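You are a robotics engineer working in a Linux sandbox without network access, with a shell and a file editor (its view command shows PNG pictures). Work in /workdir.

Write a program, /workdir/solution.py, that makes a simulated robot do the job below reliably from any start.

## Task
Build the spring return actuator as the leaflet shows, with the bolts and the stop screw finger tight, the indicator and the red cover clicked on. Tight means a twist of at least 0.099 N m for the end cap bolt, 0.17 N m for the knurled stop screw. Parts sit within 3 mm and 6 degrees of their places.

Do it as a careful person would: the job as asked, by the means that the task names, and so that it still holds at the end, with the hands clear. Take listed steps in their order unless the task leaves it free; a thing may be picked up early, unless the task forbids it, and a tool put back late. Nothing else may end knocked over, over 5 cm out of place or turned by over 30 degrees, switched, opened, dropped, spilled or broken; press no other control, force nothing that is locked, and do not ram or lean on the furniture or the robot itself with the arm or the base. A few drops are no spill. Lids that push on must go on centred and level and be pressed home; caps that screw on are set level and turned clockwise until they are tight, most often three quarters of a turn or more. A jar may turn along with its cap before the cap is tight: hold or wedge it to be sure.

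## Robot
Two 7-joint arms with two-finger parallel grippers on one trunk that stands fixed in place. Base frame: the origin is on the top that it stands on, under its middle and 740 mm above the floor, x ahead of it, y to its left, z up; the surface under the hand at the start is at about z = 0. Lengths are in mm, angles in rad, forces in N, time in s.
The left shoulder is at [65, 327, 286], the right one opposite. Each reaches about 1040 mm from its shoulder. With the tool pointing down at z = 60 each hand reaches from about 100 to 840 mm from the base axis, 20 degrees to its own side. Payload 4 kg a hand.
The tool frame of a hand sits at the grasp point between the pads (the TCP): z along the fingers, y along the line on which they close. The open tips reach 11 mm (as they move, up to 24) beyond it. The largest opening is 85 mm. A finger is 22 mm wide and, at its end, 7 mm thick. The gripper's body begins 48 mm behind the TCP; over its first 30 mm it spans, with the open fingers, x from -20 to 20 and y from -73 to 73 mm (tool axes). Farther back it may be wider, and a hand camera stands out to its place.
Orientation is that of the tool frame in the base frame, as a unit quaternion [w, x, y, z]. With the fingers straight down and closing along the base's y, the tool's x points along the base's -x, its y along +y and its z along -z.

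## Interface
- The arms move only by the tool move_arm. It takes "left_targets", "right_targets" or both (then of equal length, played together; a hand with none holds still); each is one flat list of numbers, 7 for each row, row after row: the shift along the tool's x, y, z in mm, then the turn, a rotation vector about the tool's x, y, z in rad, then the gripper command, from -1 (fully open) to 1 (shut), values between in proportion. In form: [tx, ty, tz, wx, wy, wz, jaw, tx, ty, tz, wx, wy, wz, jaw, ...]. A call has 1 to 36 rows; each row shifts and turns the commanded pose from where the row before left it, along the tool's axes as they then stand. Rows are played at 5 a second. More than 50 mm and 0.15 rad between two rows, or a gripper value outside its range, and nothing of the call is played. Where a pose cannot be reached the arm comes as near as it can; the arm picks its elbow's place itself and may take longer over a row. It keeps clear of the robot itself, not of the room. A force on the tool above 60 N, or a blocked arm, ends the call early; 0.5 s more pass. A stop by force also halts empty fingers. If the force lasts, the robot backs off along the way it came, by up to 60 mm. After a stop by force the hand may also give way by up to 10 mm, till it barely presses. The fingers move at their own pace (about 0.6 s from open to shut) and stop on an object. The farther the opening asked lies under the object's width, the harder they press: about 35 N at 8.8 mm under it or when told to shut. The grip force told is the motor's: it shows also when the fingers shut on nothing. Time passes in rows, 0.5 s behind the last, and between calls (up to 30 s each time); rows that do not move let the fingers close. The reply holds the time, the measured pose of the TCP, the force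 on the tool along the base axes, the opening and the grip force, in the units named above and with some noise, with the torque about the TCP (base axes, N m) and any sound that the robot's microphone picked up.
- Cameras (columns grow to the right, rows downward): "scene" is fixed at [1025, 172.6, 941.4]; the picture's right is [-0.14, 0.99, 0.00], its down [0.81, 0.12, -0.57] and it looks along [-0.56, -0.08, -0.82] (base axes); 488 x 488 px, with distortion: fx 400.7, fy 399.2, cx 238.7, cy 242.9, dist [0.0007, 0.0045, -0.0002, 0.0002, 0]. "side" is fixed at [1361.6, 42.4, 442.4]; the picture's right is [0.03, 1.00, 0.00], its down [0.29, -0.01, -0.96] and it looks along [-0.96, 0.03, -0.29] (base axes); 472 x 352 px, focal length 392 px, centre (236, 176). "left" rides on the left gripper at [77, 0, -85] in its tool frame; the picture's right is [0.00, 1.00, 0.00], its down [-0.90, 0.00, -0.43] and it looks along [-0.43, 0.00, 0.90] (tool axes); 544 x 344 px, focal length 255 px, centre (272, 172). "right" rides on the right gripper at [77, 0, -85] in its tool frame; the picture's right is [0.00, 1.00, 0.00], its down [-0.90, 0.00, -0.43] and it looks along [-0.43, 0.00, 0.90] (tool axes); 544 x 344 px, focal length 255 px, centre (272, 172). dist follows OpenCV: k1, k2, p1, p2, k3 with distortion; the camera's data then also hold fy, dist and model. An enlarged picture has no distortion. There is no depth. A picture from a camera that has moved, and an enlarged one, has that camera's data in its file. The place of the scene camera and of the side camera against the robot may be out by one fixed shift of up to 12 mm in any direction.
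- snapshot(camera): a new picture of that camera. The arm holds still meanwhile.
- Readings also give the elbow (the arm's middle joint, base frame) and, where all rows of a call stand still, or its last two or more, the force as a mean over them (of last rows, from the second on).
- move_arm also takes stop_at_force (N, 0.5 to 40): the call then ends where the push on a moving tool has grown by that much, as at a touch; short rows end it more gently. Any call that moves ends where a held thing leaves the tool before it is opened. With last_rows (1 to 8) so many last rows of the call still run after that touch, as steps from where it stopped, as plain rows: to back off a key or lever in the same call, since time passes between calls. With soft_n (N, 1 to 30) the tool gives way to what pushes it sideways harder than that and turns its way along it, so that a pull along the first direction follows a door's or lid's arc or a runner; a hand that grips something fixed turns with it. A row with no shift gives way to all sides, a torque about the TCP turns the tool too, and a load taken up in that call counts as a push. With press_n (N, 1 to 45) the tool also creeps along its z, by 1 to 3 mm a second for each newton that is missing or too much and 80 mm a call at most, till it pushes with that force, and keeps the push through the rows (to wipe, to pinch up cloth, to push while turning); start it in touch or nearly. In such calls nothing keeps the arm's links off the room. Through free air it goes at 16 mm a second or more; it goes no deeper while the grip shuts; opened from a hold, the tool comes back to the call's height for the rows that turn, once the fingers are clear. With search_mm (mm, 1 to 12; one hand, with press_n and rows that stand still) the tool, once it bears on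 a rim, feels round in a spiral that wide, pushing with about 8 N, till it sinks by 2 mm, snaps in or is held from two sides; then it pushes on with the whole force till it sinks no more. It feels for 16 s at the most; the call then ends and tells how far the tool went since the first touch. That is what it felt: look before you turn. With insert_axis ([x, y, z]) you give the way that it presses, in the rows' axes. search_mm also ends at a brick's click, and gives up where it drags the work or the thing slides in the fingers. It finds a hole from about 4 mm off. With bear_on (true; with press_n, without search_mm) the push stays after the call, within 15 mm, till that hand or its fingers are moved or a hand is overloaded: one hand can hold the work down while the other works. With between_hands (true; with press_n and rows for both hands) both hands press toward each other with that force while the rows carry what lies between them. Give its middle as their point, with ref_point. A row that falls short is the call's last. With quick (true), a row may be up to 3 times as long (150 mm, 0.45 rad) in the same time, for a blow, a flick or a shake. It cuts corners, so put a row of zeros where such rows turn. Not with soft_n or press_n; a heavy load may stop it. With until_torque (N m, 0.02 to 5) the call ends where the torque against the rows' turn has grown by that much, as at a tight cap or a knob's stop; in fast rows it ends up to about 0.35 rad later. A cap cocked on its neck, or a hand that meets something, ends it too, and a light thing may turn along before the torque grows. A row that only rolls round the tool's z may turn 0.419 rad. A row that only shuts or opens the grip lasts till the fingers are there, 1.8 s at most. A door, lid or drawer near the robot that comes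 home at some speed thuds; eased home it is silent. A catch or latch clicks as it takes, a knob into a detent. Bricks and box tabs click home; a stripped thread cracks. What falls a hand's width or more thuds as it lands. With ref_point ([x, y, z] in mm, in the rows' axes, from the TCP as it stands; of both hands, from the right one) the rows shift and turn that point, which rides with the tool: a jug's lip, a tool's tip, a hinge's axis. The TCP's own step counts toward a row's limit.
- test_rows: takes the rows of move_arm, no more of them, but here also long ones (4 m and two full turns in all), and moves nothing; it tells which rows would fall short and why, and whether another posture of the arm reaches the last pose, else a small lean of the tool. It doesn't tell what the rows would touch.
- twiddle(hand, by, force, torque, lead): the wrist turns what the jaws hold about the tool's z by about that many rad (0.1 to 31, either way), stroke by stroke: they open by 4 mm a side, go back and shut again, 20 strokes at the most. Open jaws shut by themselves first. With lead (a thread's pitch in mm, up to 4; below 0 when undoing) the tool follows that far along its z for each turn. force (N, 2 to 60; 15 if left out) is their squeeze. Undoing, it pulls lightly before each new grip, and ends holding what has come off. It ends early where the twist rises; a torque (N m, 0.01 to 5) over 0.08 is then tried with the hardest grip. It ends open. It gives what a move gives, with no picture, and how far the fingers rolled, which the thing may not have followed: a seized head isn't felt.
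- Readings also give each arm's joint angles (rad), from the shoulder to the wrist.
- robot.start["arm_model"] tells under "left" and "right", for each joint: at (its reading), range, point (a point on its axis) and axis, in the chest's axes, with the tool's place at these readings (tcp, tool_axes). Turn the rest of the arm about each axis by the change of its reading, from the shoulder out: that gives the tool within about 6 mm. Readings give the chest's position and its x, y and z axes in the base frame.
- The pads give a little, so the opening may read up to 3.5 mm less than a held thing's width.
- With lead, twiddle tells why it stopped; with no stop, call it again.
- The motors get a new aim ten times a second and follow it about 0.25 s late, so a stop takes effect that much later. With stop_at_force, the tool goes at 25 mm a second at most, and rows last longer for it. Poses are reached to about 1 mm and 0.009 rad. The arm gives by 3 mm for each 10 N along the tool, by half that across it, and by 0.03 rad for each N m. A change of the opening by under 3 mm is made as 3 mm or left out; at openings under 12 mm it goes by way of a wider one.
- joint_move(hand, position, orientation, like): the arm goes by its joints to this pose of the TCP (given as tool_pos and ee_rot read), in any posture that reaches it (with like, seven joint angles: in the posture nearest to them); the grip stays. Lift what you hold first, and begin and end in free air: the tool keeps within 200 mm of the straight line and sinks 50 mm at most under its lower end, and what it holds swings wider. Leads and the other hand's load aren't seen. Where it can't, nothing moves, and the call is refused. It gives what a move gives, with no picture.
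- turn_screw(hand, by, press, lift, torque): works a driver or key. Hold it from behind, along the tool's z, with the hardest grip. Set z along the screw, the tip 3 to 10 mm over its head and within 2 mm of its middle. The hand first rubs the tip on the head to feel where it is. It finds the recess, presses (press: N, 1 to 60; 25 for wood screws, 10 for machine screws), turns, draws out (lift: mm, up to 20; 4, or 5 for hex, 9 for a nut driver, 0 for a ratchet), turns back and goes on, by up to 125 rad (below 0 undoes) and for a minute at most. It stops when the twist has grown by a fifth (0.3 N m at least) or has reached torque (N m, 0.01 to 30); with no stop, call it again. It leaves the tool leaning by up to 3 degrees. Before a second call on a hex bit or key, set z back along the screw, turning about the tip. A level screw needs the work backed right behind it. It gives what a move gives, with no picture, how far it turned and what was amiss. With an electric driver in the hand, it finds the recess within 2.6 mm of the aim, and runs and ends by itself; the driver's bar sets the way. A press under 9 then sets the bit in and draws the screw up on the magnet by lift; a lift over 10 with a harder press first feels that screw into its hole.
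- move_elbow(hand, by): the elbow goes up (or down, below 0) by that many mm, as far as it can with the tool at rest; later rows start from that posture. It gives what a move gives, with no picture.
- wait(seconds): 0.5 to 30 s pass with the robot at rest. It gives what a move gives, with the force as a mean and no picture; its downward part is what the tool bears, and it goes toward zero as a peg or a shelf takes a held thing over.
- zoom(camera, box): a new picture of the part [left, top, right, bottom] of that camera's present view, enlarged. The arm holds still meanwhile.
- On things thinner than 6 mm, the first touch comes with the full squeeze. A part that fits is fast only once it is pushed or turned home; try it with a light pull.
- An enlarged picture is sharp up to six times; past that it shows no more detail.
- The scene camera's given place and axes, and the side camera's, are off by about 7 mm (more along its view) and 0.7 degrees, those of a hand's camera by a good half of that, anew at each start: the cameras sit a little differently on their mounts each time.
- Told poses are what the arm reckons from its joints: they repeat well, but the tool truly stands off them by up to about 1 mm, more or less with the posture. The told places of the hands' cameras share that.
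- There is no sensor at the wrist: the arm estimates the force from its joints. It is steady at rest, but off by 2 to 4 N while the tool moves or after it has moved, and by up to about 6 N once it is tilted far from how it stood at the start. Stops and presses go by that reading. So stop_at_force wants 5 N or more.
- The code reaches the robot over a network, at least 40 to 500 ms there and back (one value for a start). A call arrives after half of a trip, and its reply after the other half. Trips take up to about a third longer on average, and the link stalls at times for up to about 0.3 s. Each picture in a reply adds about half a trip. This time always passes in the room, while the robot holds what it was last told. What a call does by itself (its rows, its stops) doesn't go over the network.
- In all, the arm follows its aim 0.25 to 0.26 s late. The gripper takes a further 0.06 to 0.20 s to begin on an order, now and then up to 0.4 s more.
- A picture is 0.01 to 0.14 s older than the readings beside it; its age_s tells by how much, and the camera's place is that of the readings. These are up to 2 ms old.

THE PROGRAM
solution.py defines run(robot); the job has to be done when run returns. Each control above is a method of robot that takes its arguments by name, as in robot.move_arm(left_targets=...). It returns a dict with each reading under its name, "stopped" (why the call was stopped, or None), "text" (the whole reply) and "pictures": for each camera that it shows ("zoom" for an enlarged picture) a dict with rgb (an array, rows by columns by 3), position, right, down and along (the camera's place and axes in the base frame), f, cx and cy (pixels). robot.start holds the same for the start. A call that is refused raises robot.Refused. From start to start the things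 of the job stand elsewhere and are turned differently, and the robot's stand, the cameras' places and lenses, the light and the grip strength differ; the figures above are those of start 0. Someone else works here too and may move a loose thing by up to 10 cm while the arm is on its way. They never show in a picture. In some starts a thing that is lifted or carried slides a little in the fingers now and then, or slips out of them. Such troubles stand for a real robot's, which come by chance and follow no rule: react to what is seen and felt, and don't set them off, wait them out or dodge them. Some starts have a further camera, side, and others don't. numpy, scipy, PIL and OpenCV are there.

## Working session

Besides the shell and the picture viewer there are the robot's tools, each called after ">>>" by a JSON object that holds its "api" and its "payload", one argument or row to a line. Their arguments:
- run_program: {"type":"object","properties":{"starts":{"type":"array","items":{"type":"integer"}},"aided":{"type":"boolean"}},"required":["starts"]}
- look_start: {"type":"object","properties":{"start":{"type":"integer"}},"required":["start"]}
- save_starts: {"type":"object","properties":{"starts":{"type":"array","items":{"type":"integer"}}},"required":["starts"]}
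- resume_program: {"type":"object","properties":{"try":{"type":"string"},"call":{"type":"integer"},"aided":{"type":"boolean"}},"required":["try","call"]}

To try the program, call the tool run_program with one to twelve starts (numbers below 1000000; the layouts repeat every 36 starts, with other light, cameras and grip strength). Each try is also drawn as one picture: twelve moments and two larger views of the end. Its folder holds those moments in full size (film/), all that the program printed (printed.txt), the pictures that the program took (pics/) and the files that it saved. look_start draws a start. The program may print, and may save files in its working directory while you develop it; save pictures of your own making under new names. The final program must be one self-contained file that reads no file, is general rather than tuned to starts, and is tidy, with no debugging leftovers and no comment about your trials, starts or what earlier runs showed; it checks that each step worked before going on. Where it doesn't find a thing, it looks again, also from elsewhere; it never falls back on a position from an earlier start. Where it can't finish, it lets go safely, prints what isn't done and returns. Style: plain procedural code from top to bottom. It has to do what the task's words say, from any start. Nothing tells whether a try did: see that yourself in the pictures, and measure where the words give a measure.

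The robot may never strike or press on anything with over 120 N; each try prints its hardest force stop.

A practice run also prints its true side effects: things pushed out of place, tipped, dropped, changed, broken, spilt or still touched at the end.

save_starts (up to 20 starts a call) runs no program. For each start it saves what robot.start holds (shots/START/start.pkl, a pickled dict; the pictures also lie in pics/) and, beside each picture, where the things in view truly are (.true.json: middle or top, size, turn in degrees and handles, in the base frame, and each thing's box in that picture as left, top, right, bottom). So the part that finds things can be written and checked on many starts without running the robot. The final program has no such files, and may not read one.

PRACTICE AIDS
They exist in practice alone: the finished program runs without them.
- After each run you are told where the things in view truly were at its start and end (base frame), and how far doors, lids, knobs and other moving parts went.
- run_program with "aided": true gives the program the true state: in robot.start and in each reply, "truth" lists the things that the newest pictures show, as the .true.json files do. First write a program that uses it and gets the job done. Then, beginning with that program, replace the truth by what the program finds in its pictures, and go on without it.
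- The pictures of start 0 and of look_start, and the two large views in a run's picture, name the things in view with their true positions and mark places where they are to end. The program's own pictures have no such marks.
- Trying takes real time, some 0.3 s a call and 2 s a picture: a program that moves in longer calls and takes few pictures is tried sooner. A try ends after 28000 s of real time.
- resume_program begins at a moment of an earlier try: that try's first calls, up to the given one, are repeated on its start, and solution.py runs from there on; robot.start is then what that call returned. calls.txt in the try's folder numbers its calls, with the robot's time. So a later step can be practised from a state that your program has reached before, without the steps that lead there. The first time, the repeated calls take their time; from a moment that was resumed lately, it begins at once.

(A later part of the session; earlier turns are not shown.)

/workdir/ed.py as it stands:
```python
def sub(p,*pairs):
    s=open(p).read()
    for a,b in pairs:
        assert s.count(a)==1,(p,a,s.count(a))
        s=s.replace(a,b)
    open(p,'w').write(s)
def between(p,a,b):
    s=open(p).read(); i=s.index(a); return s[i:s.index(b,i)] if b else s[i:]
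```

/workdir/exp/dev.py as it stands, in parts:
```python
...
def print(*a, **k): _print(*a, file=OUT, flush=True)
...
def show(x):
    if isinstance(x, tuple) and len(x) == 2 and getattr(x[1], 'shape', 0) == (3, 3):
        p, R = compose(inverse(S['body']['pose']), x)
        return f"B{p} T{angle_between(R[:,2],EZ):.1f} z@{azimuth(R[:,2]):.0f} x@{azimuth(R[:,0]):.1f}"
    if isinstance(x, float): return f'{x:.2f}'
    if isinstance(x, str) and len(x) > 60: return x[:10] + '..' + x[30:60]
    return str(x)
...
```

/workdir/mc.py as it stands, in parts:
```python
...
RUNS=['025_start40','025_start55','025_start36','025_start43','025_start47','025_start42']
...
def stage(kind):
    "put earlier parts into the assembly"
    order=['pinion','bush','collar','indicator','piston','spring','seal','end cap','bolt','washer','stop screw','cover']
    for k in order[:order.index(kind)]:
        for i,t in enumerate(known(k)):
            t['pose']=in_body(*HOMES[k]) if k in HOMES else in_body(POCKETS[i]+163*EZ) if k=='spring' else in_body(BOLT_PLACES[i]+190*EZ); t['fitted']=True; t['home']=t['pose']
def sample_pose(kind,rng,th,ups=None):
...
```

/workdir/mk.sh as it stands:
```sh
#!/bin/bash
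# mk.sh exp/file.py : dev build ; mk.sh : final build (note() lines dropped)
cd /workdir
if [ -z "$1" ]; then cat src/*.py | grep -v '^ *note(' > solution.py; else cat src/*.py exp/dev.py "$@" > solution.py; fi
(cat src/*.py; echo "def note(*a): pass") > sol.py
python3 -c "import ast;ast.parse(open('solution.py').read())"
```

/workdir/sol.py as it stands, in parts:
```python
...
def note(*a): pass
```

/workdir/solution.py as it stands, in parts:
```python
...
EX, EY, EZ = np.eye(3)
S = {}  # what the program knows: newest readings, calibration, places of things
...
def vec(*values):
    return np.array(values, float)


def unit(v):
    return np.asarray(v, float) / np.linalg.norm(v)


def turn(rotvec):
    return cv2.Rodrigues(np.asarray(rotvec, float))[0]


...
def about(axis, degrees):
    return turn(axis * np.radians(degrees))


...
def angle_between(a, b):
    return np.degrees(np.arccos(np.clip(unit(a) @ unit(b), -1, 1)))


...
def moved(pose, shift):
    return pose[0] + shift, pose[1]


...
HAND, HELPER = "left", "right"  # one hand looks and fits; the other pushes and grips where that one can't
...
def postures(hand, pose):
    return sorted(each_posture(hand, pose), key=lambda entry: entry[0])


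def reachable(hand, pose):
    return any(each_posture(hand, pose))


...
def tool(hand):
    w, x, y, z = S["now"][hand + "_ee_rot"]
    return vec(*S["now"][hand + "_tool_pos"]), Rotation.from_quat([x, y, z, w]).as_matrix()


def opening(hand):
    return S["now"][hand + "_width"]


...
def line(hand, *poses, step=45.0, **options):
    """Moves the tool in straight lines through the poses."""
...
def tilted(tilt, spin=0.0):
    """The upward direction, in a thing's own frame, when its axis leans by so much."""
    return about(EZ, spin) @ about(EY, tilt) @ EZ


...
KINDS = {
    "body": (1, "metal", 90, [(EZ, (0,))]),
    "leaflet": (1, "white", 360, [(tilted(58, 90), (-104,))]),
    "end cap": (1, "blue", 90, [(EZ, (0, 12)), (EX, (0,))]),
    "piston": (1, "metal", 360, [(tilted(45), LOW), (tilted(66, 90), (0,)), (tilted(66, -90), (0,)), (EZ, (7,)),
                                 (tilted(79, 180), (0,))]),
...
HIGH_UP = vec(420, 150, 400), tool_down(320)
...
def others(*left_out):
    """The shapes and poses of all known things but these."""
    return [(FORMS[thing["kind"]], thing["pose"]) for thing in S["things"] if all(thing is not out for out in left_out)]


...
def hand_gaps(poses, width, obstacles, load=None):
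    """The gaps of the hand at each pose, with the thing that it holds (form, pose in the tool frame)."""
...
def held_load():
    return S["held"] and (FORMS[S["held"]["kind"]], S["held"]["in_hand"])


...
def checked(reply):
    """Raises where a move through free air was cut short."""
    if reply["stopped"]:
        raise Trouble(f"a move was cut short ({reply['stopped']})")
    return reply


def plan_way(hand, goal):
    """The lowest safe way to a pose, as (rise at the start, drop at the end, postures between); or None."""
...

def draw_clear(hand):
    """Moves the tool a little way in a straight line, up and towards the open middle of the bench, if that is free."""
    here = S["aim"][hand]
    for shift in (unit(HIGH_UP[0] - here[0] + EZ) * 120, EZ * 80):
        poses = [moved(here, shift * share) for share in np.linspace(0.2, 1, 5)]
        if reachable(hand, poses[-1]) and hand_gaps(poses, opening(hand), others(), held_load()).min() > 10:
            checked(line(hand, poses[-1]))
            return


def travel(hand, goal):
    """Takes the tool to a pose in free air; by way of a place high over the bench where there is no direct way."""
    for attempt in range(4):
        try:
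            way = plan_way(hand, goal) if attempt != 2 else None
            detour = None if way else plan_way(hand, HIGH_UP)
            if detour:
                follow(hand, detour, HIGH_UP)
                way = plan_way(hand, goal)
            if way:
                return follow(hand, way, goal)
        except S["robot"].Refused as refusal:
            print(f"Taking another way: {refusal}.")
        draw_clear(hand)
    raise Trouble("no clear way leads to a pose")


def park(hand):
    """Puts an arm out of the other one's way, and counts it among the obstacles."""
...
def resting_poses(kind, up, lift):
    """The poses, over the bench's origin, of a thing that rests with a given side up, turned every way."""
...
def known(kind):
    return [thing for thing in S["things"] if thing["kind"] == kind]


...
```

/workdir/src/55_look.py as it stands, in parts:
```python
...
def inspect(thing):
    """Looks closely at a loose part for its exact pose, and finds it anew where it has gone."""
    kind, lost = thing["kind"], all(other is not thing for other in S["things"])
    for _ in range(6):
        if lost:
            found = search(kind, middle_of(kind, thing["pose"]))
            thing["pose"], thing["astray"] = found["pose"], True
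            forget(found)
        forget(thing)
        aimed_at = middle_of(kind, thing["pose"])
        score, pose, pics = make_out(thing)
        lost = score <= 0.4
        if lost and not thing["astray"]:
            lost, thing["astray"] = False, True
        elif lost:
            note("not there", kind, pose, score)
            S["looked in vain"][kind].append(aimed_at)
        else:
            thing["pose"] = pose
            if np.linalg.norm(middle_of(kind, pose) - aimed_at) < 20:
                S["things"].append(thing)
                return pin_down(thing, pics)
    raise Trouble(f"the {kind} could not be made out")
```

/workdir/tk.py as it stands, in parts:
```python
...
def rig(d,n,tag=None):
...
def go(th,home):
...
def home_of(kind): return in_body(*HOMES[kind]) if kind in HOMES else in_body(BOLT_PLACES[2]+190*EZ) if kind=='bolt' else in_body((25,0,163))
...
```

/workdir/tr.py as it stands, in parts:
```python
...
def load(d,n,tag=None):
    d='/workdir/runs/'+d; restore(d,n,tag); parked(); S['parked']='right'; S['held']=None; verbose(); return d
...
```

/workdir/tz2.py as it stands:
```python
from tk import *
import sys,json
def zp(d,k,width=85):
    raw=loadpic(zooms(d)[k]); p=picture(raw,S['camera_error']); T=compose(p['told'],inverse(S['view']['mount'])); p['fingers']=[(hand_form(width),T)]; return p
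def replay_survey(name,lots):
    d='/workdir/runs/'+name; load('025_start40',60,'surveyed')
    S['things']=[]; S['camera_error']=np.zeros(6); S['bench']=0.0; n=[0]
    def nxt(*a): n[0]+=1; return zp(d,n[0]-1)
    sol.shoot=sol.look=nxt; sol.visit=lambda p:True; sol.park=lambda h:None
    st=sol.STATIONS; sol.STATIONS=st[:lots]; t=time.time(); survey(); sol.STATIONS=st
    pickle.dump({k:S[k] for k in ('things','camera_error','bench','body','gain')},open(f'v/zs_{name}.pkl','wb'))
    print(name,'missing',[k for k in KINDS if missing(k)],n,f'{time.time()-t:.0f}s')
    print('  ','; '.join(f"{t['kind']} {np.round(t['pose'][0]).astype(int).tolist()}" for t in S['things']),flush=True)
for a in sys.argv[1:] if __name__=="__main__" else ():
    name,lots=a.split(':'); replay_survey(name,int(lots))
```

```bash
cd /workdir && export OMP_NUM_THREADS=1 && ls runs/034_start121 && grep -n "^def postures" -B40 -A50 solution.py | sed -n 1,140p; cat fake.py; grep -n "^def line" -A32 solution.py; grep -n "^def set_jaws" -A14 solution.py
```

```text
calls.txt
film
film.png
printed.txt
solution.py
st.pkl
108-    R, reached = np.eye(3), [SHOULDER[hand]]
109-    for k, angle in enumerate(JOINT_SIGNS[hand] * joints):
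110-        R = R @ turn((EY if k % 2 else EZ) * angle)
111-        if k % 2:
112-            reached.append(reached[-1] + R[:, 2] * (UPPER_ARM, FOREARM, HAND_LENGTH)[k // 2])
113-    return reached[1], reached[2], (reached[3], R @ about(EZ, 180))
114-
115-
116-def each_posture(hand, pose):
117-    """The elbow-up postures that reach a pose, each as (cost, joint angles)."""
118-    span = pose[0] - pose[1][:, 2] * HAND_LENGTH - SHOULDER[hand]
119-    d = np.linalg.norm(span)
120-    if not 270 < d < UPPER_ARM + FOREARM - 8:
121-        return
122-    along = (UPPER_ARM ** 2 - FOREARM ** 2 + d * d) / (2 * d)
123-    out = np.sqrt(UPPER_ARM ** 2 - along ** 2)
124-    up = frame(span, EZ)[:, 0]
125-    for swivel in (0, -15, 15, -30, 30, -45, 45, -60, 60):
126-        upper = span / d * along + about(span / d, swivel) @ up * out
127-        lean = np.arccos(upper[2] / UPPER_ARM)
128-        first = np.arctan2(upper[1], upper[0])
129-        if upper[:2] @ span[:2] < 0:
130-            first, lean = wrap(first + np.pi, 2 * np.pi), -lean
131-        links = SHOULDER[hand] + np.concatenate([EIGHTHS * upper, upper + EIGHTHS * (span - upper)])
132-        to_trunk = np.hypot(links[:, 0], links[:, 1]).min()
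133-        if to_trunk < 95 or ((links[:, 0] < 0) & (np.abs(links[:, 1]) < 100)).any():
134-            continue
135-        R = turn(EZ * first) @ turn(EY * lean)
136-        fore = R.T @ (span - upper)
137-        third, fourth = np.arctan2(fore[1], fore[0]), np.arccos(fore[2] / FOREARM)
138-        W = (R @ turn(EZ * third) @ turn(EY * fourth)).T @ pose[1] @ about(EZ, 180)
139-        joints = JOINT_SIGNS[hand] * vec(first, lean, third, fourth, np.arctan2(W[1, 2], W[0, 2]),
140-                                         np.arccos(np.clip(W[2, 2], -1, 1)), np.arctan2(W[2, 1], -W[2, 0]))
141-        room = JOINT_LIMITS - np.abs(joints)
142-        if room.min() > 0.06:
143-            cost = (swivel / 40) ** 2 + np.sum(np.maximum(0, 0.4 - room) ** 2) * 20 + max(0, 135 - to_trunk) / 12
144-            cost += 8 * max(0, 0.45 - joints[5]) + 8 * max(0, 0.55 - fourth)
145-            yield cost + 0.3 * joints[4] ** 2 + 0.12 * joints[6] ** 2, joints
146-
147-
148:def postures(hand, pose):
149-    return sorted(each_posture(hand, pose), key=lambda entry: entry[0])
150-
151-
152-def reachable(hand, pose):
153-    return any(each_posture(hand, pose))
154-
155-
156-def call(name, **arguments):
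157-    reply = getattr(S["robot"], name)(**arguments)
158-    S["now"].update({key: value for key, value in reply.items() if key != "pictures"})
159-    S["heard"] += " ".join(row for row in reply["text"].splitlines() if row.startswith("heard"))
160-    return reply
161-
162-
163-def tool(hand):
164-    w, x, y, z = S["now"][hand + "_ee_rot"]
165-    return vec(*S["now"][hand + "_tool_pos"]), Rotation.from_quat([x, y, z, w]).as_matrix()
166-
167-
168-def opening(hand):
169-    return S["now"][hand + "_width"]
170-
171-
172-def force(hand):
173-    return vec(*S["now"][hand + "_ft_force"])
174-
175-
176-def joint_angles(hand):
177-    return vec(*S["now"][hand + "_joint angles"])
178-
179-
180-def tip_reach(width):
181-    """How far the finger tips stand beyond the TCP at an opening."""
182-    return np.sqrt(57.5 ** 2 - (width / 2 - 5.5) ** 2) - 33.0
183-
184-
185-def rows_between(start, end, step=45.0, twist=0.14):
186-    spin = rotvec(start[1].T @ end[1])
187-    n = int(max(1, np.ceil(np.linalg.norm(end[0] - start[0]) / step), np.ceil(np.linalg.norm(spin) / twist)))
188-    return [[*((start[1] @ turn(spin * k / n)).T @ (end[0] - start[0]) / n), *(spin / n)] for k in range(n)]
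189-
190-
191-def play(hand, rows, **options):
192-    """Plays rows, and keeps track of the commanded pose."""
193-    for first in range(0, len(rows), 36):
194-        some = rows[first:first + 36]
195-        flat = [float(value) for row in some for value in (*row, S["jaw"][hand])]
196-        reply = call("move_arm", **{hand + "_targets": flat}, **options)
197-        for row in some:
198-            S["aim"][hand] = compose(S["aim"][hand], (vec(*row[:3]), turn(row[3:])))
"kinematic stand-in for the robot: no physics, blank pictures"
import pickle,numpy as np,sol
from scipy.spatial.transform import Rotation
class Fake:
    class Refused(Exception): pass
    def __init__(s,start,m):
        s.m=m; s.start=pickle.load(open(f'/workdir/shots/{start}/start.pkl','rb')); s.now={k:v for k,v in s.start.items() if k!='pictures'}; s.t=0
    def put(s,h,pose,q):
        x,y,z,w=Rotation.from_matrix(pose[1]).as_quat(); s.now.update({h+'_tool_pos':list(pose[0]),h+'_ee_rot':[w,x,y,z],h+'_joint angles':list(q)})
    def rep(s,**k): s.now['clock']=round(s.t,1); return {**s.now,'stopped':None,'text':'','pictures':{},**k}
    def joint_move(s,hand,position,orientation,like):
        w,x,y,z=orientation; s.t+=1+3*np.abs(np.array(like)-s.now[hand+'_joint angles']).max(); s.put(hand,(np.array(position),Rotation.from_quat([x,y,z,w]).as_matrix()),like); return s.rep()
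    def move_arm(s,**a):
        m=s.m; h='left' if 'left_targets' in a else 'right'; P=m.tool(h); rows=np.reshape(a[h+'_targets'],(-1,7))
        for r in rows: P=m.compose(P,(r[:3],m.turn(r[3:6])))
        q=m.nearest_posture(h,P,m.joint_angles(h)); q=m.joint_angles(h) if q is None else q
        s.put(h,P,q); s.now[h+'_width']=(1-rows[-1,6])*42.5; s.t+=0.6+0.2*len(rows); return s.rep()
    def zoom(s,camera,box): s.t+=.3; return s.rep(pictures={'zoom':s.start['pictures'][camera]})
206:def line(hand, *poses, step=45.0, **options):
207-    """Moves the tool in straight lines through the poses."""
208-    rows, here = [], S["aim"][hand]
209-    for pose in poses:
210-        rows += rows_between(here, pose, step)
211-        here = pose
212-    return play(hand, rows, **options)
213-
214-
215-def set_jaws(hand, width):
216-    """Drives the fingers to an opening; at 0 they grip with their whole force."""
217-    S["jaw"][hand] = float(np.clip(1 - 2 * width / 85, -1, 1))
218-    return play(hand, [[0] * 6])
219-
220-
221-def by_joints(hand, pose, joints):
222-    x, y, z, w = Rotation.from_matrix(pose[1]).as_quat().tolist()
223-    reply = call("joint_move", hand=hand, position=pose[0].tolist(), orientation=[w, x, y, z], like=joints.tolist())
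224-    S["aim"][hand] = tool(hand) if reply["stopped"] else pose
225-    return reply
226-
227-# ---------------------------------------------------------------- shapes
228-
229-def shape(steps=(), holes=(), boxes=(), rings=(), lines=(), solids=(), tube=None, core=(), halo=(), bevel=1.2,
230-          spacing=1.5):
231-    """A thing's solids and edges, in its own frame.
232-
233-    Steps are cylinders (z0, z1, r) on the z axis, holes (x, y, z, r, +1 or -1 as they open up or down), boxes
234-    (low corner, high corner, corner radius), rings (z, r), and a tube is (r, thickness). Solids are further boxes
235-    that show no edges. Core points lie inside the thing's coloured bulk, halo points where its colour has ended.
236-    """
237-    circles, lines = [(0, 0, z, r) for z, r in rings], list(lines)
238-    for z0, z1, r in steps:
215:def set_jaws(hand, width):
216-    """Drives the fingers to an opening; at 0 they grip with their whole force."""
217-    S["jaw"][hand] = float(np.clip(1 - 2 * width / 85, -1, 1))
218-    return play(hand, [[0] * 6])
219-
220-
221-def by_joints(hand, pose, joints):
222-    x, y, z, w = Rotation.from_matrix(pose[1]).as_quat().tolist()
223-    reply = call("joint_move", hand=hand, position=pose[0].tolist(), orientation=[w, x, y, z], like=joints.tolist())
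224-    S["aim"][hand] = tool(hand) if reply["stopped"] else pose
225-    return reply
226-
227-# ---------------------------------------------------------------- shapes
228-
229-def shape(steps=(), holes=(), boxes=(), rings=(), lines=(), solids=(), tube=None, core=(), halo=(), bevel=1.2,
```

```bash
cd /workdir && export OMP_NUM_THREADS=1 && grep -n "^def recover" -A62 solution.py; grep -n "^def fetch" -A30 solution.py; sed -n 196,205p solution.py; grep -n "JOINT_LIMITS =" solution.py; cat mc.py | head -60
```

```text
2142:def recover(trouble):
2143-    """Gets ready for another try after a trouble, unless that is of no use."""
2144-    if isinstance(trouble, DeadEnd):
2145-        raise trouble
2146-    print(f"Trying again: {trouble}.")
2147-    try:
2148-        make_safe()
2149-    except (Trouble, S["robot"].Refused):
2150-        make_safe()
2151-
2152-
2153-def fetch(thing, home):
2154-    """Takes a loose part and puts it into a place; gives the place as it is turned to take the part, or None."""
2155-    job = JOBS[thing["kind"]]
2156-    goals = [along(spun(home, spin, home[1][:, 2]), job.short) for spin in range(0, 360, job.key or 15)]
2157-    inspect(thing)
2158-    if thing.get("misses", 0) > 2 and drag(thing):
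2159-        return None
2160-    grasp = plan_grasp(thing, goals, home[1][:, 2], {}, {})
2161-    if grasp is None:
2162-        set_up(thing, goals, home[1][:, 2])
2163-        return None
2164-    take(thing, grasp)
2165-    S["heard"], place = "", along(grasp["goal"], -job.short)
2166-    insert(place)
2167-    return place
2168-
2169-
2170-def assemble(kind, home):
2171-    """Fits a part of a kind at a place; gives the part."""
2172-    thing, place = next_loose(kind), None
2173-    for _ in range(16):
2174-        try:
2175-            place = place or fetch(thing, home)
2176-            if place and seat(thing, place):
2177-                thing["fitted"], thing["home"], S["bumped"] = True, place, []
2178-                S["looked in vain"].clear()
2179-                return thing
2180-            if place:
2181-                place, thing["astray"] = None, True
2182-        except (Trouble, S["robot"].Refused) as trouble:
2183-            recover(trouble)
2184-    raise DeadEnd(f"the {kind} could not be fitted")
2185-
2186-
2187-def turning_hold(thing):
2188-    """The handiest grip from straight above on the head of a bolt or screw, leaving the wrist room to roll."""
2189-    def awkwardness(hold):
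2190-        pose = compose(thing["pose"], hold)
2191-        return (min((cost + abs(joints[6] + 1.25) for cost, joints in postures(HAND, pose)), default=np.inf)
2192-                + crowding([pose], thing["grip"].width + 12, others(thing)))
2193-
2194-    thing["pose"] = thing["pose"][0], frame(EZ, thing["pose"][1][:, 0])
2195-    return min((hold_pose(thing["grip"], 0, 0, 4.5, 0, spin) for spin in range(30, 390, 60)), key=awkwardness)
2196-
2197-
2198-def screw_down(thing):
2199-    """Turns a bolt or screw that stands in its hole with the fingers; tells whether the twist rose as asked."""
2200-    kind, home = thing["kind"], thing["home"]
2201-    pitch, torque = THREADS[kind]
2202-    hold = turning_hold(thing)
2203-    come_down(thing, hold, thing["grip"].width + 12)
2204-    set_jaws(HAND, 0)
2153:def fetch(thing, home):
2154-    """Takes a loose part and puts it into a place; gives the place as it is turned to take the part, or None."""
2155-    job = JOBS[thing["kind"]]
2156-    goals = [along(spun(home, spin, home[1][:, 2]), job.short) for spin in range(0, 360, job.key or 15)]
2157-    inspect(thing)
2158-    if thing.get("misses", 0) > 2 and drag(thing):
2159-        return None
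2160-    grasp = plan_grasp(thing, goals, home[1][:, 2], {}, {})
2161-    if grasp is None:
2162-        set_up(thing, goals, home[1][:, 2])
2163-        return None
2164-    take(thing, grasp)
2165-    S["heard"], place = "", along(grasp["goal"], -job.short)
2166-    insert(place)
2167-    return place
2168-
2169-
2170-def assemble(kind, home):
2171-    """Fits a part of a kind at a place; gives the part."""
2172-    thing, place = next_loose(kind), None
2173-    for _ in range(16):
2174-        try:
2175-            place = place or fetch(thing, home)
2176-            if place and seat(thing, place):
2177-                thing["fitted"], thing["home"], S["bumped"] = True, place, []
2178-                S["looked in vain"].clear()
2179-                return thing
2180-            if place:
2181-                place, thing["astray"] = None, True
2182-        except (Trouble, S["robot"].Refused) as trouble:
2183-            recover(trouble)
        reply = call("move_arm", **{hand + "_targets": flat}, **options)
        for row in some:
            S["aim"][hand] = compose(S["aim"][hand], (vec(*row[:3]), turn(row[3:])))
        if reply["stopped"] or "press_n" in options or "soft_n" in options:
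            S["aim"][hand] = tool(hand)
        if reply["stopped"]:
            break
    return reply


100:JOINT_LIMITS = vec(3.054, 2.199, 3.054, 2.53, 3.054, 2.042, 3.054)
from tq6 import *
import sys
RUNS=['025_start40','025_start55','025_start36','025_start43','025_start47','025_start42']
HOMES.setdefault('seal',((0,0,152.3),np.eye(3)))
def stage(kind):
    "put earlier parts into the assembly"
    order=['pinion','bush','collar','indicator','piston','spring','seal','end cap','bolt','washer','stop screw','cover']
    for k in order[:order.index(kind)]:
        for i,t in enumerate(known(k)):
            t['pose']=in_body(*HOMES[k]) if k in HOMES else in_body(POCKETS[i]+163*EZ) if k=='spring' else in_body(BOLT_PLACES[i]+190*EZ); t['fitted']=True; t['home']=t['pose']
def sample_pose(kind,rng,th,ups=None):
    ups=ups or [u for u,l in KINDS[kind][3] if 0 in l]
    while True:
        up=ups[rng.integers(len(ups))]; z,R=resting_poses(kind,up,0)[0]; R=about(EZ,rng.uniform(0,360))@R
        p=in_body((rng.uniform(-350,350),rng.uniform(-220,150),0))[0]*(1,1,0)+z
        X=np.concatenate([FORMS[kind]['skin'],FORMS[kind]['corners']])@R.T
        gap=lambda p:gaps(X+p,np.zeros(len(X)),others(th))[1:].min()
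        if gap(p)<0.5: continue
        if rng.random()<0.7:
            d=heading(rng.uniform(0,360)); q=p.copy()
            for _ in range(60):
                g=gap(q)
                if g<1: return q,R
                q=q+d*max(g-0.5,0.4)
                if np.linalg.norm(q-p)>200: break
            continue
        return p,R
def feasible(th,hand='left',endwise=True,pick=56,limit=14):
    sol.STEEPEST_PICK=pick; st=sol.stance; sol.stance=lambda poses,h=hand:st(poses,h); parked('right' if hand=='left' else 'left')
    try:
        seen=set()
        for gl in (90,):
            for least,cost,way,end,spin in grasp_options(th,gl,True):
                if (way[0].endwise and not endwise) or cost>9: continue
                c=best_approach(th,compose((th['pose'][0],end),hold_pose(*way,spin)),way[0].width)[0]
                if c+cost<30: return True
        return False
    finally: sol.stance=st
if __name__=='__main__':
  rng=np.random.default_rng(int(sys.argv[1]))
  for kind in sys.argv[3:]:
    kind=kind.replace('_',' '); res=[]; t0=time.time()
    for n in range(int(sys.argv[2])):
        restore('/workdir/runs/'+RUNS[n%6],60,'surveyed'); parked(); stage(kind); th=known(kind)[0]; th['sunk']=0
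        th['pose']=sample_pose(kind,rng,th,[tilted(151,180)] if kind=='piston' else None)
        r='base' if feasible(th,endwise=False) else 'endwise' if feasible(th) else 'steep' if feasible(th,pick=76) else 'right' if feasible(th,'right',pick=76) else 'NONE'
        res.append(r)
        if r not in('base','endwise'): print('   ',r,show(th['pose']),flush=True)
    print(kind,collections.Counter(res),f'{time.time()-t0:.0f}s',flush=True)
```

```bash
cd /workdir && export OMP_NUM_THREADS=1 && grep -n "^def make_safe" -A22 solution.py; cat > tx1.py <<'E'
"121: the hand after putting the piston down"
from tz2 import *
import fake
def state():
    f=rig('025_start40',60,'surveyed'); S.update(pickle.load(open('v/zs_033_start121.pkl','rb'))); S['body']=known('body')[0]; stage('piston')
    S['parked']=None; S['parked arm']=[]; park('right')
    st=pickle.load(open('runs/034_start121/st.pkl','rb'))
    for k in ('tool_pos','ee_rot','joint angles','width'): f.now['left_'+k]=st['left_'+k]
    S['now']=dict(f.now); S['aim']['left']=tool('left'); return f
if __name__=='__main__':
    f=state(); T=tool('left'); print(T, angle_between(T[1][:,2],-EZ))
    th=known('piston')[0]
    print([ (np.round(u,2),l) for u,l in KINDS['piston'][3]])
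    for dz in (-80,-60,-50,-40,-30,-20,-10,0,30,60,100,150,210,280,350):
        P=moved(T,dz*EZ); ps=postures('left',P); print(dz,len(ps),np.round(ps[0][1],2) if ps else None,round(hand_gaps([P],80,others(th)).min(),1))
E
python3 tx1.py
```

```text
2129:def make_safe():
2130-    """After a step has gone wrong: draws the hands back and puts down what is still held."""
2131-    hand, thing = working_hand(), S["held"]
2132-    if holding():
2133-        set_jaws(hand, 0)
2134-    if holding():
2135-        put_down(thing["pose"])
2136-    elif thing:
2137-        thing["pose"], S["held"] = (held_pose()[0] * (1, 1, 0) + (S["bench"] + 15) * EZ, held_pose()[1]), None
2138-    line(hand, backed(S["aim"][hand], 30), step=15)
2139-    park(HELPER)
2140-
2141-
2142-def recover(trouble):
2143-    """Gets ready for another try after a trouble, unless that is of no use."""
2144-    if isinstance(trouble, DeadEnd):
2145-        raise trouble
2146-    print(f"Trying again: {trouble}.")
2147-    try:
2148-        make_safe()
2149-    except (Trouble, S["robot"].Refused):
2150-        make_safe()
2151-
(array([521.6, 231.3,  74.4]), array([[ 0.63,  0.05, -0.77],
       [-0.17, -0.96, -0.21],
       [-0.76,  0.26, -0.6 ]])) 52.983098827014324
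[(array([0.71, 0.  , 0.71]), (0, 6)), (array([0.  , 0.91, 0.41]), (0,)), (array([ 0.  , -0.91,  0.41]), (0,)), (array([0., 0., 1.]), (7,)), (array([-0.98,  0.  ,  0.19]), (0,))]
-80 0 None -37.6
-60 0 None -17.6
-50 0 None -7.6
-40 0 None -3.2
-30 0 None -0.1
-20 0 None 9.3
-10 0 None 19.2
0 0 None 29.1
30 0 None 40.0
60 0 None 40.0
100 0 None 40.0
150 0 None 40.0
210 0 None 40.0
280 0 None 40.0
350 0 None 40.0
```

```bash
cd /workdir && export OMP_NUM_THREADS=1 && grep -ln "def draw_clear" src/*.py && python3 - <<'E'
from ed import *
import glob
p=[f for f in glob.glob('src/*.py') if 'def draw_clear' in open(f).read()][0]
sub(p,(between(p,'def draw_clear','def travel'),'''def draw_clear(hand):
    """Moves the tool a little way towards the open, righting it if it leans too far to rise, where that is free."""
    place, R = S["aim"][hand]
    shifts = unit(HIGH_UP[0] - place + EZ) * 120, EZ * 80, (EZ - R[:, 2]) * 45
    for righting, shift in itertools.product((0, 0.5, 0.9), shifts):
        spin = np.cross(R[:, 2], -EZ) * righting
        poses = [(place + shift * share, turn(spin * share) @ R) for share in np.linspace(0, 1, 9)]
        gap = hand_gaps(poses, opening(hand), others(), held_load())
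        if reachable(hand, poses[-1]) and (gap[1:] > np.clip(gap[0], 1, 10)).all():
            checked(line(hand, poses[-1], step=25))
            return


def get_free(hand):
    """Draws the tool out of a corner from which no way leads into the open."""
    for _ in range(3):
        if plan_way(hand, HIGH_UP):
            return
        draw_clear(hand)


'''))
sub('src/55_look.py',('''    kind, lost = thing["kind"], all(other is not thing for other in S["things"])
''','''    kind, lost = thing["kind"], all(other is not thing for other in S["things"])
    get_free(HAND)
'''))
E
./mk.sh && grep -n "inspect(" solution.py && cat > tx2.py <<'E'
from tx1 import *
f=state(); th=known('piston')[0]; T=tool('left')
# the piston as it was let go: 64 mm along the fingers from here
z,R=resting_poses('piston',KINDS['piston'][3][4][0],0)[0]
for yaw in range(0,360,60):
    f=state(); th=known('piston')[0]; th['pose']=(vec(478,221,0)+z,about(EZ,yaw)@R)
    g=hand_gaps([T],80,others()).min(); w=plan_way('left',HIGH_UP); t=time.time(); sol.get_free('left'); P=tool('left')
    print(yaw,round(g,1),bool(w),'->',np.round(P[0]),round(angle_between(P[1][:,2],-EZ)),bool(plan_way('left',HIGH_UP)),f'{time.time()-t:.1f}s')
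E
python3 tx2.py; cp keep_final_F.py solution.py
```

```text
src/40_motion.py
1484:def inspect(thing):
1944:            inspect(other)
2169:    inspect(thing)
0 29.1 False -> [487. 204. 186.] 30 True 0.1s
60 23.1 False -> [487. 204. 186.] 30 True 0.1s
120 21.5 False -> [487. 204. 186.] 30 True 0.1s
180 18.2 False -> [487. 204. 186.] 30 True 0.1s
240 25.9 False -> [487. 204. 186.] 30 True 0.1s
300 18.0 False -> [487. 204. 186.] 30 True 0.1s
```

```bash
cd /workdir && export OMP_NUM_THREADS=1 && cat > tx3.py <<'E'
"random fallen parts through the kinematic chain; counts corners"
from tk import *
import mc,sys,io,contextlib
rng=np.random.default_rng(int(sys.argv[1])); t0=time.time()
while time.time()-t0<float(sys.argv[2]):
    kind=['piston','piston','indicator','bush','pinion','cover','stop screw','bolt','spring','end cap'][rng.integers(10)]
    f=rig(mc.RUNS[rng.integers(6)],60,'surveyed'); S['parked']=None; S['parked arm']=[]; park('right'); stage(kind); th=known(kind)[0]; th['sunk']=0
    th['pose']=mc.sample_pose(kind,rng,th,[tilted(151,180)] if kind=='piston' else None); log=[]
    def insp(t):
        t.setdefault('sunk',0); t.setdefault('score',1)
        if not plan_way('left',HIGH_UP):
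            sol.get_free('left'); log.append('corner->'+('free' if plan_way('left',HIGH_UP) else 'STUCK'))
        else: log.append('ok')
        sol.travel('left',HIGH_UP)
    sol.inspect=insp; out=io.StringIO(); was=show(th['pose'])
    with contextlib.redirect_stdout(out): r=go(th,home_of(kind))
    print(kind,r,log,'' if r else was+' '+out.getvalue().splitlines()[-1],flush=True)
E
(timeout 560 python3 tx3.py 1 480 > v/x1.txt 2>&1 &); timeout 560 python3 tx3.py 2 480 > v/x2.txt 2>&1; sleep 5; cat v/x1.txt v/x2.txt | cut -c1-220
```

```text
pinion True ['ok', 'ok'] 
pinion True ['ok', 'ok'] 
end cap True ['ok'] 
pinion True ['ok'] 
stop screw True ['ok', 'ok'] 
indicator True ['ok', 'ok'] 
stop screw True ['ok', 'ok'] 
bush True ['ok', 'ok', 'ok', 'ok', 'ok', 'ok', 'ok', 'ok', 'ok'] 
cover True ['ok'] 
pinion True ['ok'] 
spring False ['ok'] B[-59.  86.   8.] up[1. 0. 0.] z@-39    TROUBLE no clear way leads to a pose 22s
spring True ['ok'] 
stop screw True ['ok', 'ok'] 
piston True ['ok', 'ok', 'corner->free'] 
bolt False ['ok', 'ok', 'ok', 'ok', 'ok', 'ok', 'ok'] B[-34. 134.   6.] up[1.   0.   0.05] z@148    LOOP
indicator True ['ok', 'corner->free'] 
stop screw True ['ok', 'ok'] 
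indicator True ['ok'] 
piston True ['ok', 'ok'] 
bolt True ['ok'] 
pinion True ['ok'] 
piston True ['ok', 'ok'] 
piston True ['ok', 'ok'] 
indicator True ['ok', 'ok'] 
cover True ['ok', 'ok'] 
bolt False ['ok', 'ok', 'ok', 'ok', 'ok', 'ok', 'ok'] B[100. -12.   6.] up[1.   0.   0.05] z@-117    LOOP
piston True ['ok', 'ok'] 
indicator True ['ok', 'ok'] 
spring True ['ok'] 
piston True ['ok', 'ok'] 
bush True ['ok', 'ok'] 
cover True ['ok'] 
piston True ['ok', 'ok', 'ok'] 
piston True ['ok', 'ok', 'ok', 'ok', 'ok', 'corner->free'] 
spring True ['ok', 'ok', 'ok', 'ok'] 
piston True ['ok', 'ok'] 
piston True ['ok', 'ok'] 
stop screw True ['ok', 'ok'] 
bush True ['ok'] 
spring True ['ok'] 
bolt True ['ok'] 
spring True ['ok'] 
stop screw True ['ok'] 
stop screw True ['ok', 'ok', 'ok'] 
piston True ['ok', 'ok', 'ok', 'ok', 'ok', 'ok'] 
indicator True ['ok'] 
end cap True ['ok', 'ok'] 
bolt True ['ok'] 
piston True ['ok', 'ok'] 
spring True ['ok'] 
pinion True ['ok'] 
pinion True ['ok', 'ok'] 
stop screw True ['ok'] 
pinion True ['ok'] 
cover True ['ok', 'ok', 'ok'] 
piston True ['ok', 'ok', 'ok'] 
cover True ['ok'] 
piston True ['ok', 'ok'] 
piston True ['ok', 'ok'] 
end cap True ['ok'] 
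indicator True ['ok', 'ok'] 
```

```bash
cd /workdir && ./mk.sh && awk 'length>120' solution.py | wc -l && grep -c "note(" solution.py; diff keep_final_F.py solution.py; cp solution.py keep_final_G.py; rm -rf bak/src_G; cp -r src bak/src_G
```

```text
0
0
804,809c804,812
<     """Moves the tool a little way in a straight line, up and towards the open middle of the bench, if that is free."""
<     here = S["aim"][hand]
<     for shift in (unit(HIGH_UP[0] - here[0] + EZ) * 120, EZ * 80):
<         poses = [moved(here, shift * share) for share in np.linspace(0.2, 1, 5)]
<         if reachable(hand, poses[-1]) and hand_gaps(poses, opening(hand), others(), held_load()).min() > 10:
<             checked(line(hand, poses[-1]))
---
>     """Moves the tool a little way towards the open, righting it if it leans too far to rise, where that is free."""
>     place, R = S["aim"][hand]
>     shifts = unit(HIGH_UP[0] - place + EZ) * 120, EZ * 80, (EZ - R[:, 2]) * 45
>     for righting, shift in itertools.product((0, 0.5, 0.9), shifts):
>         spin = np.cross(R[:, 2], -EZ) * righting
>         poses = [(place + shift * share, turn(spin * share) @ R) for share in np.linspace(0, 1, 9)]
>         gap = hand_gaps(poses, opening(hand), others(), held_load())
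>         if reachable(hand, poses[-1]) and (gap[1:] > np.clip(gap[0], 1, 10)).all():
>             checked(line(hand, poses[-1], step=25))
812a816,823
> def get_free(hand):
>     """Draws the tool out of a corner from which no way leads into the open."""
>     for _ in range(3):
>         if plan_way(hand, HIGH_UP):
>             return
>         draw_clear(hand)
> 
> 
1475a1487
>     get_free(HAND)
```

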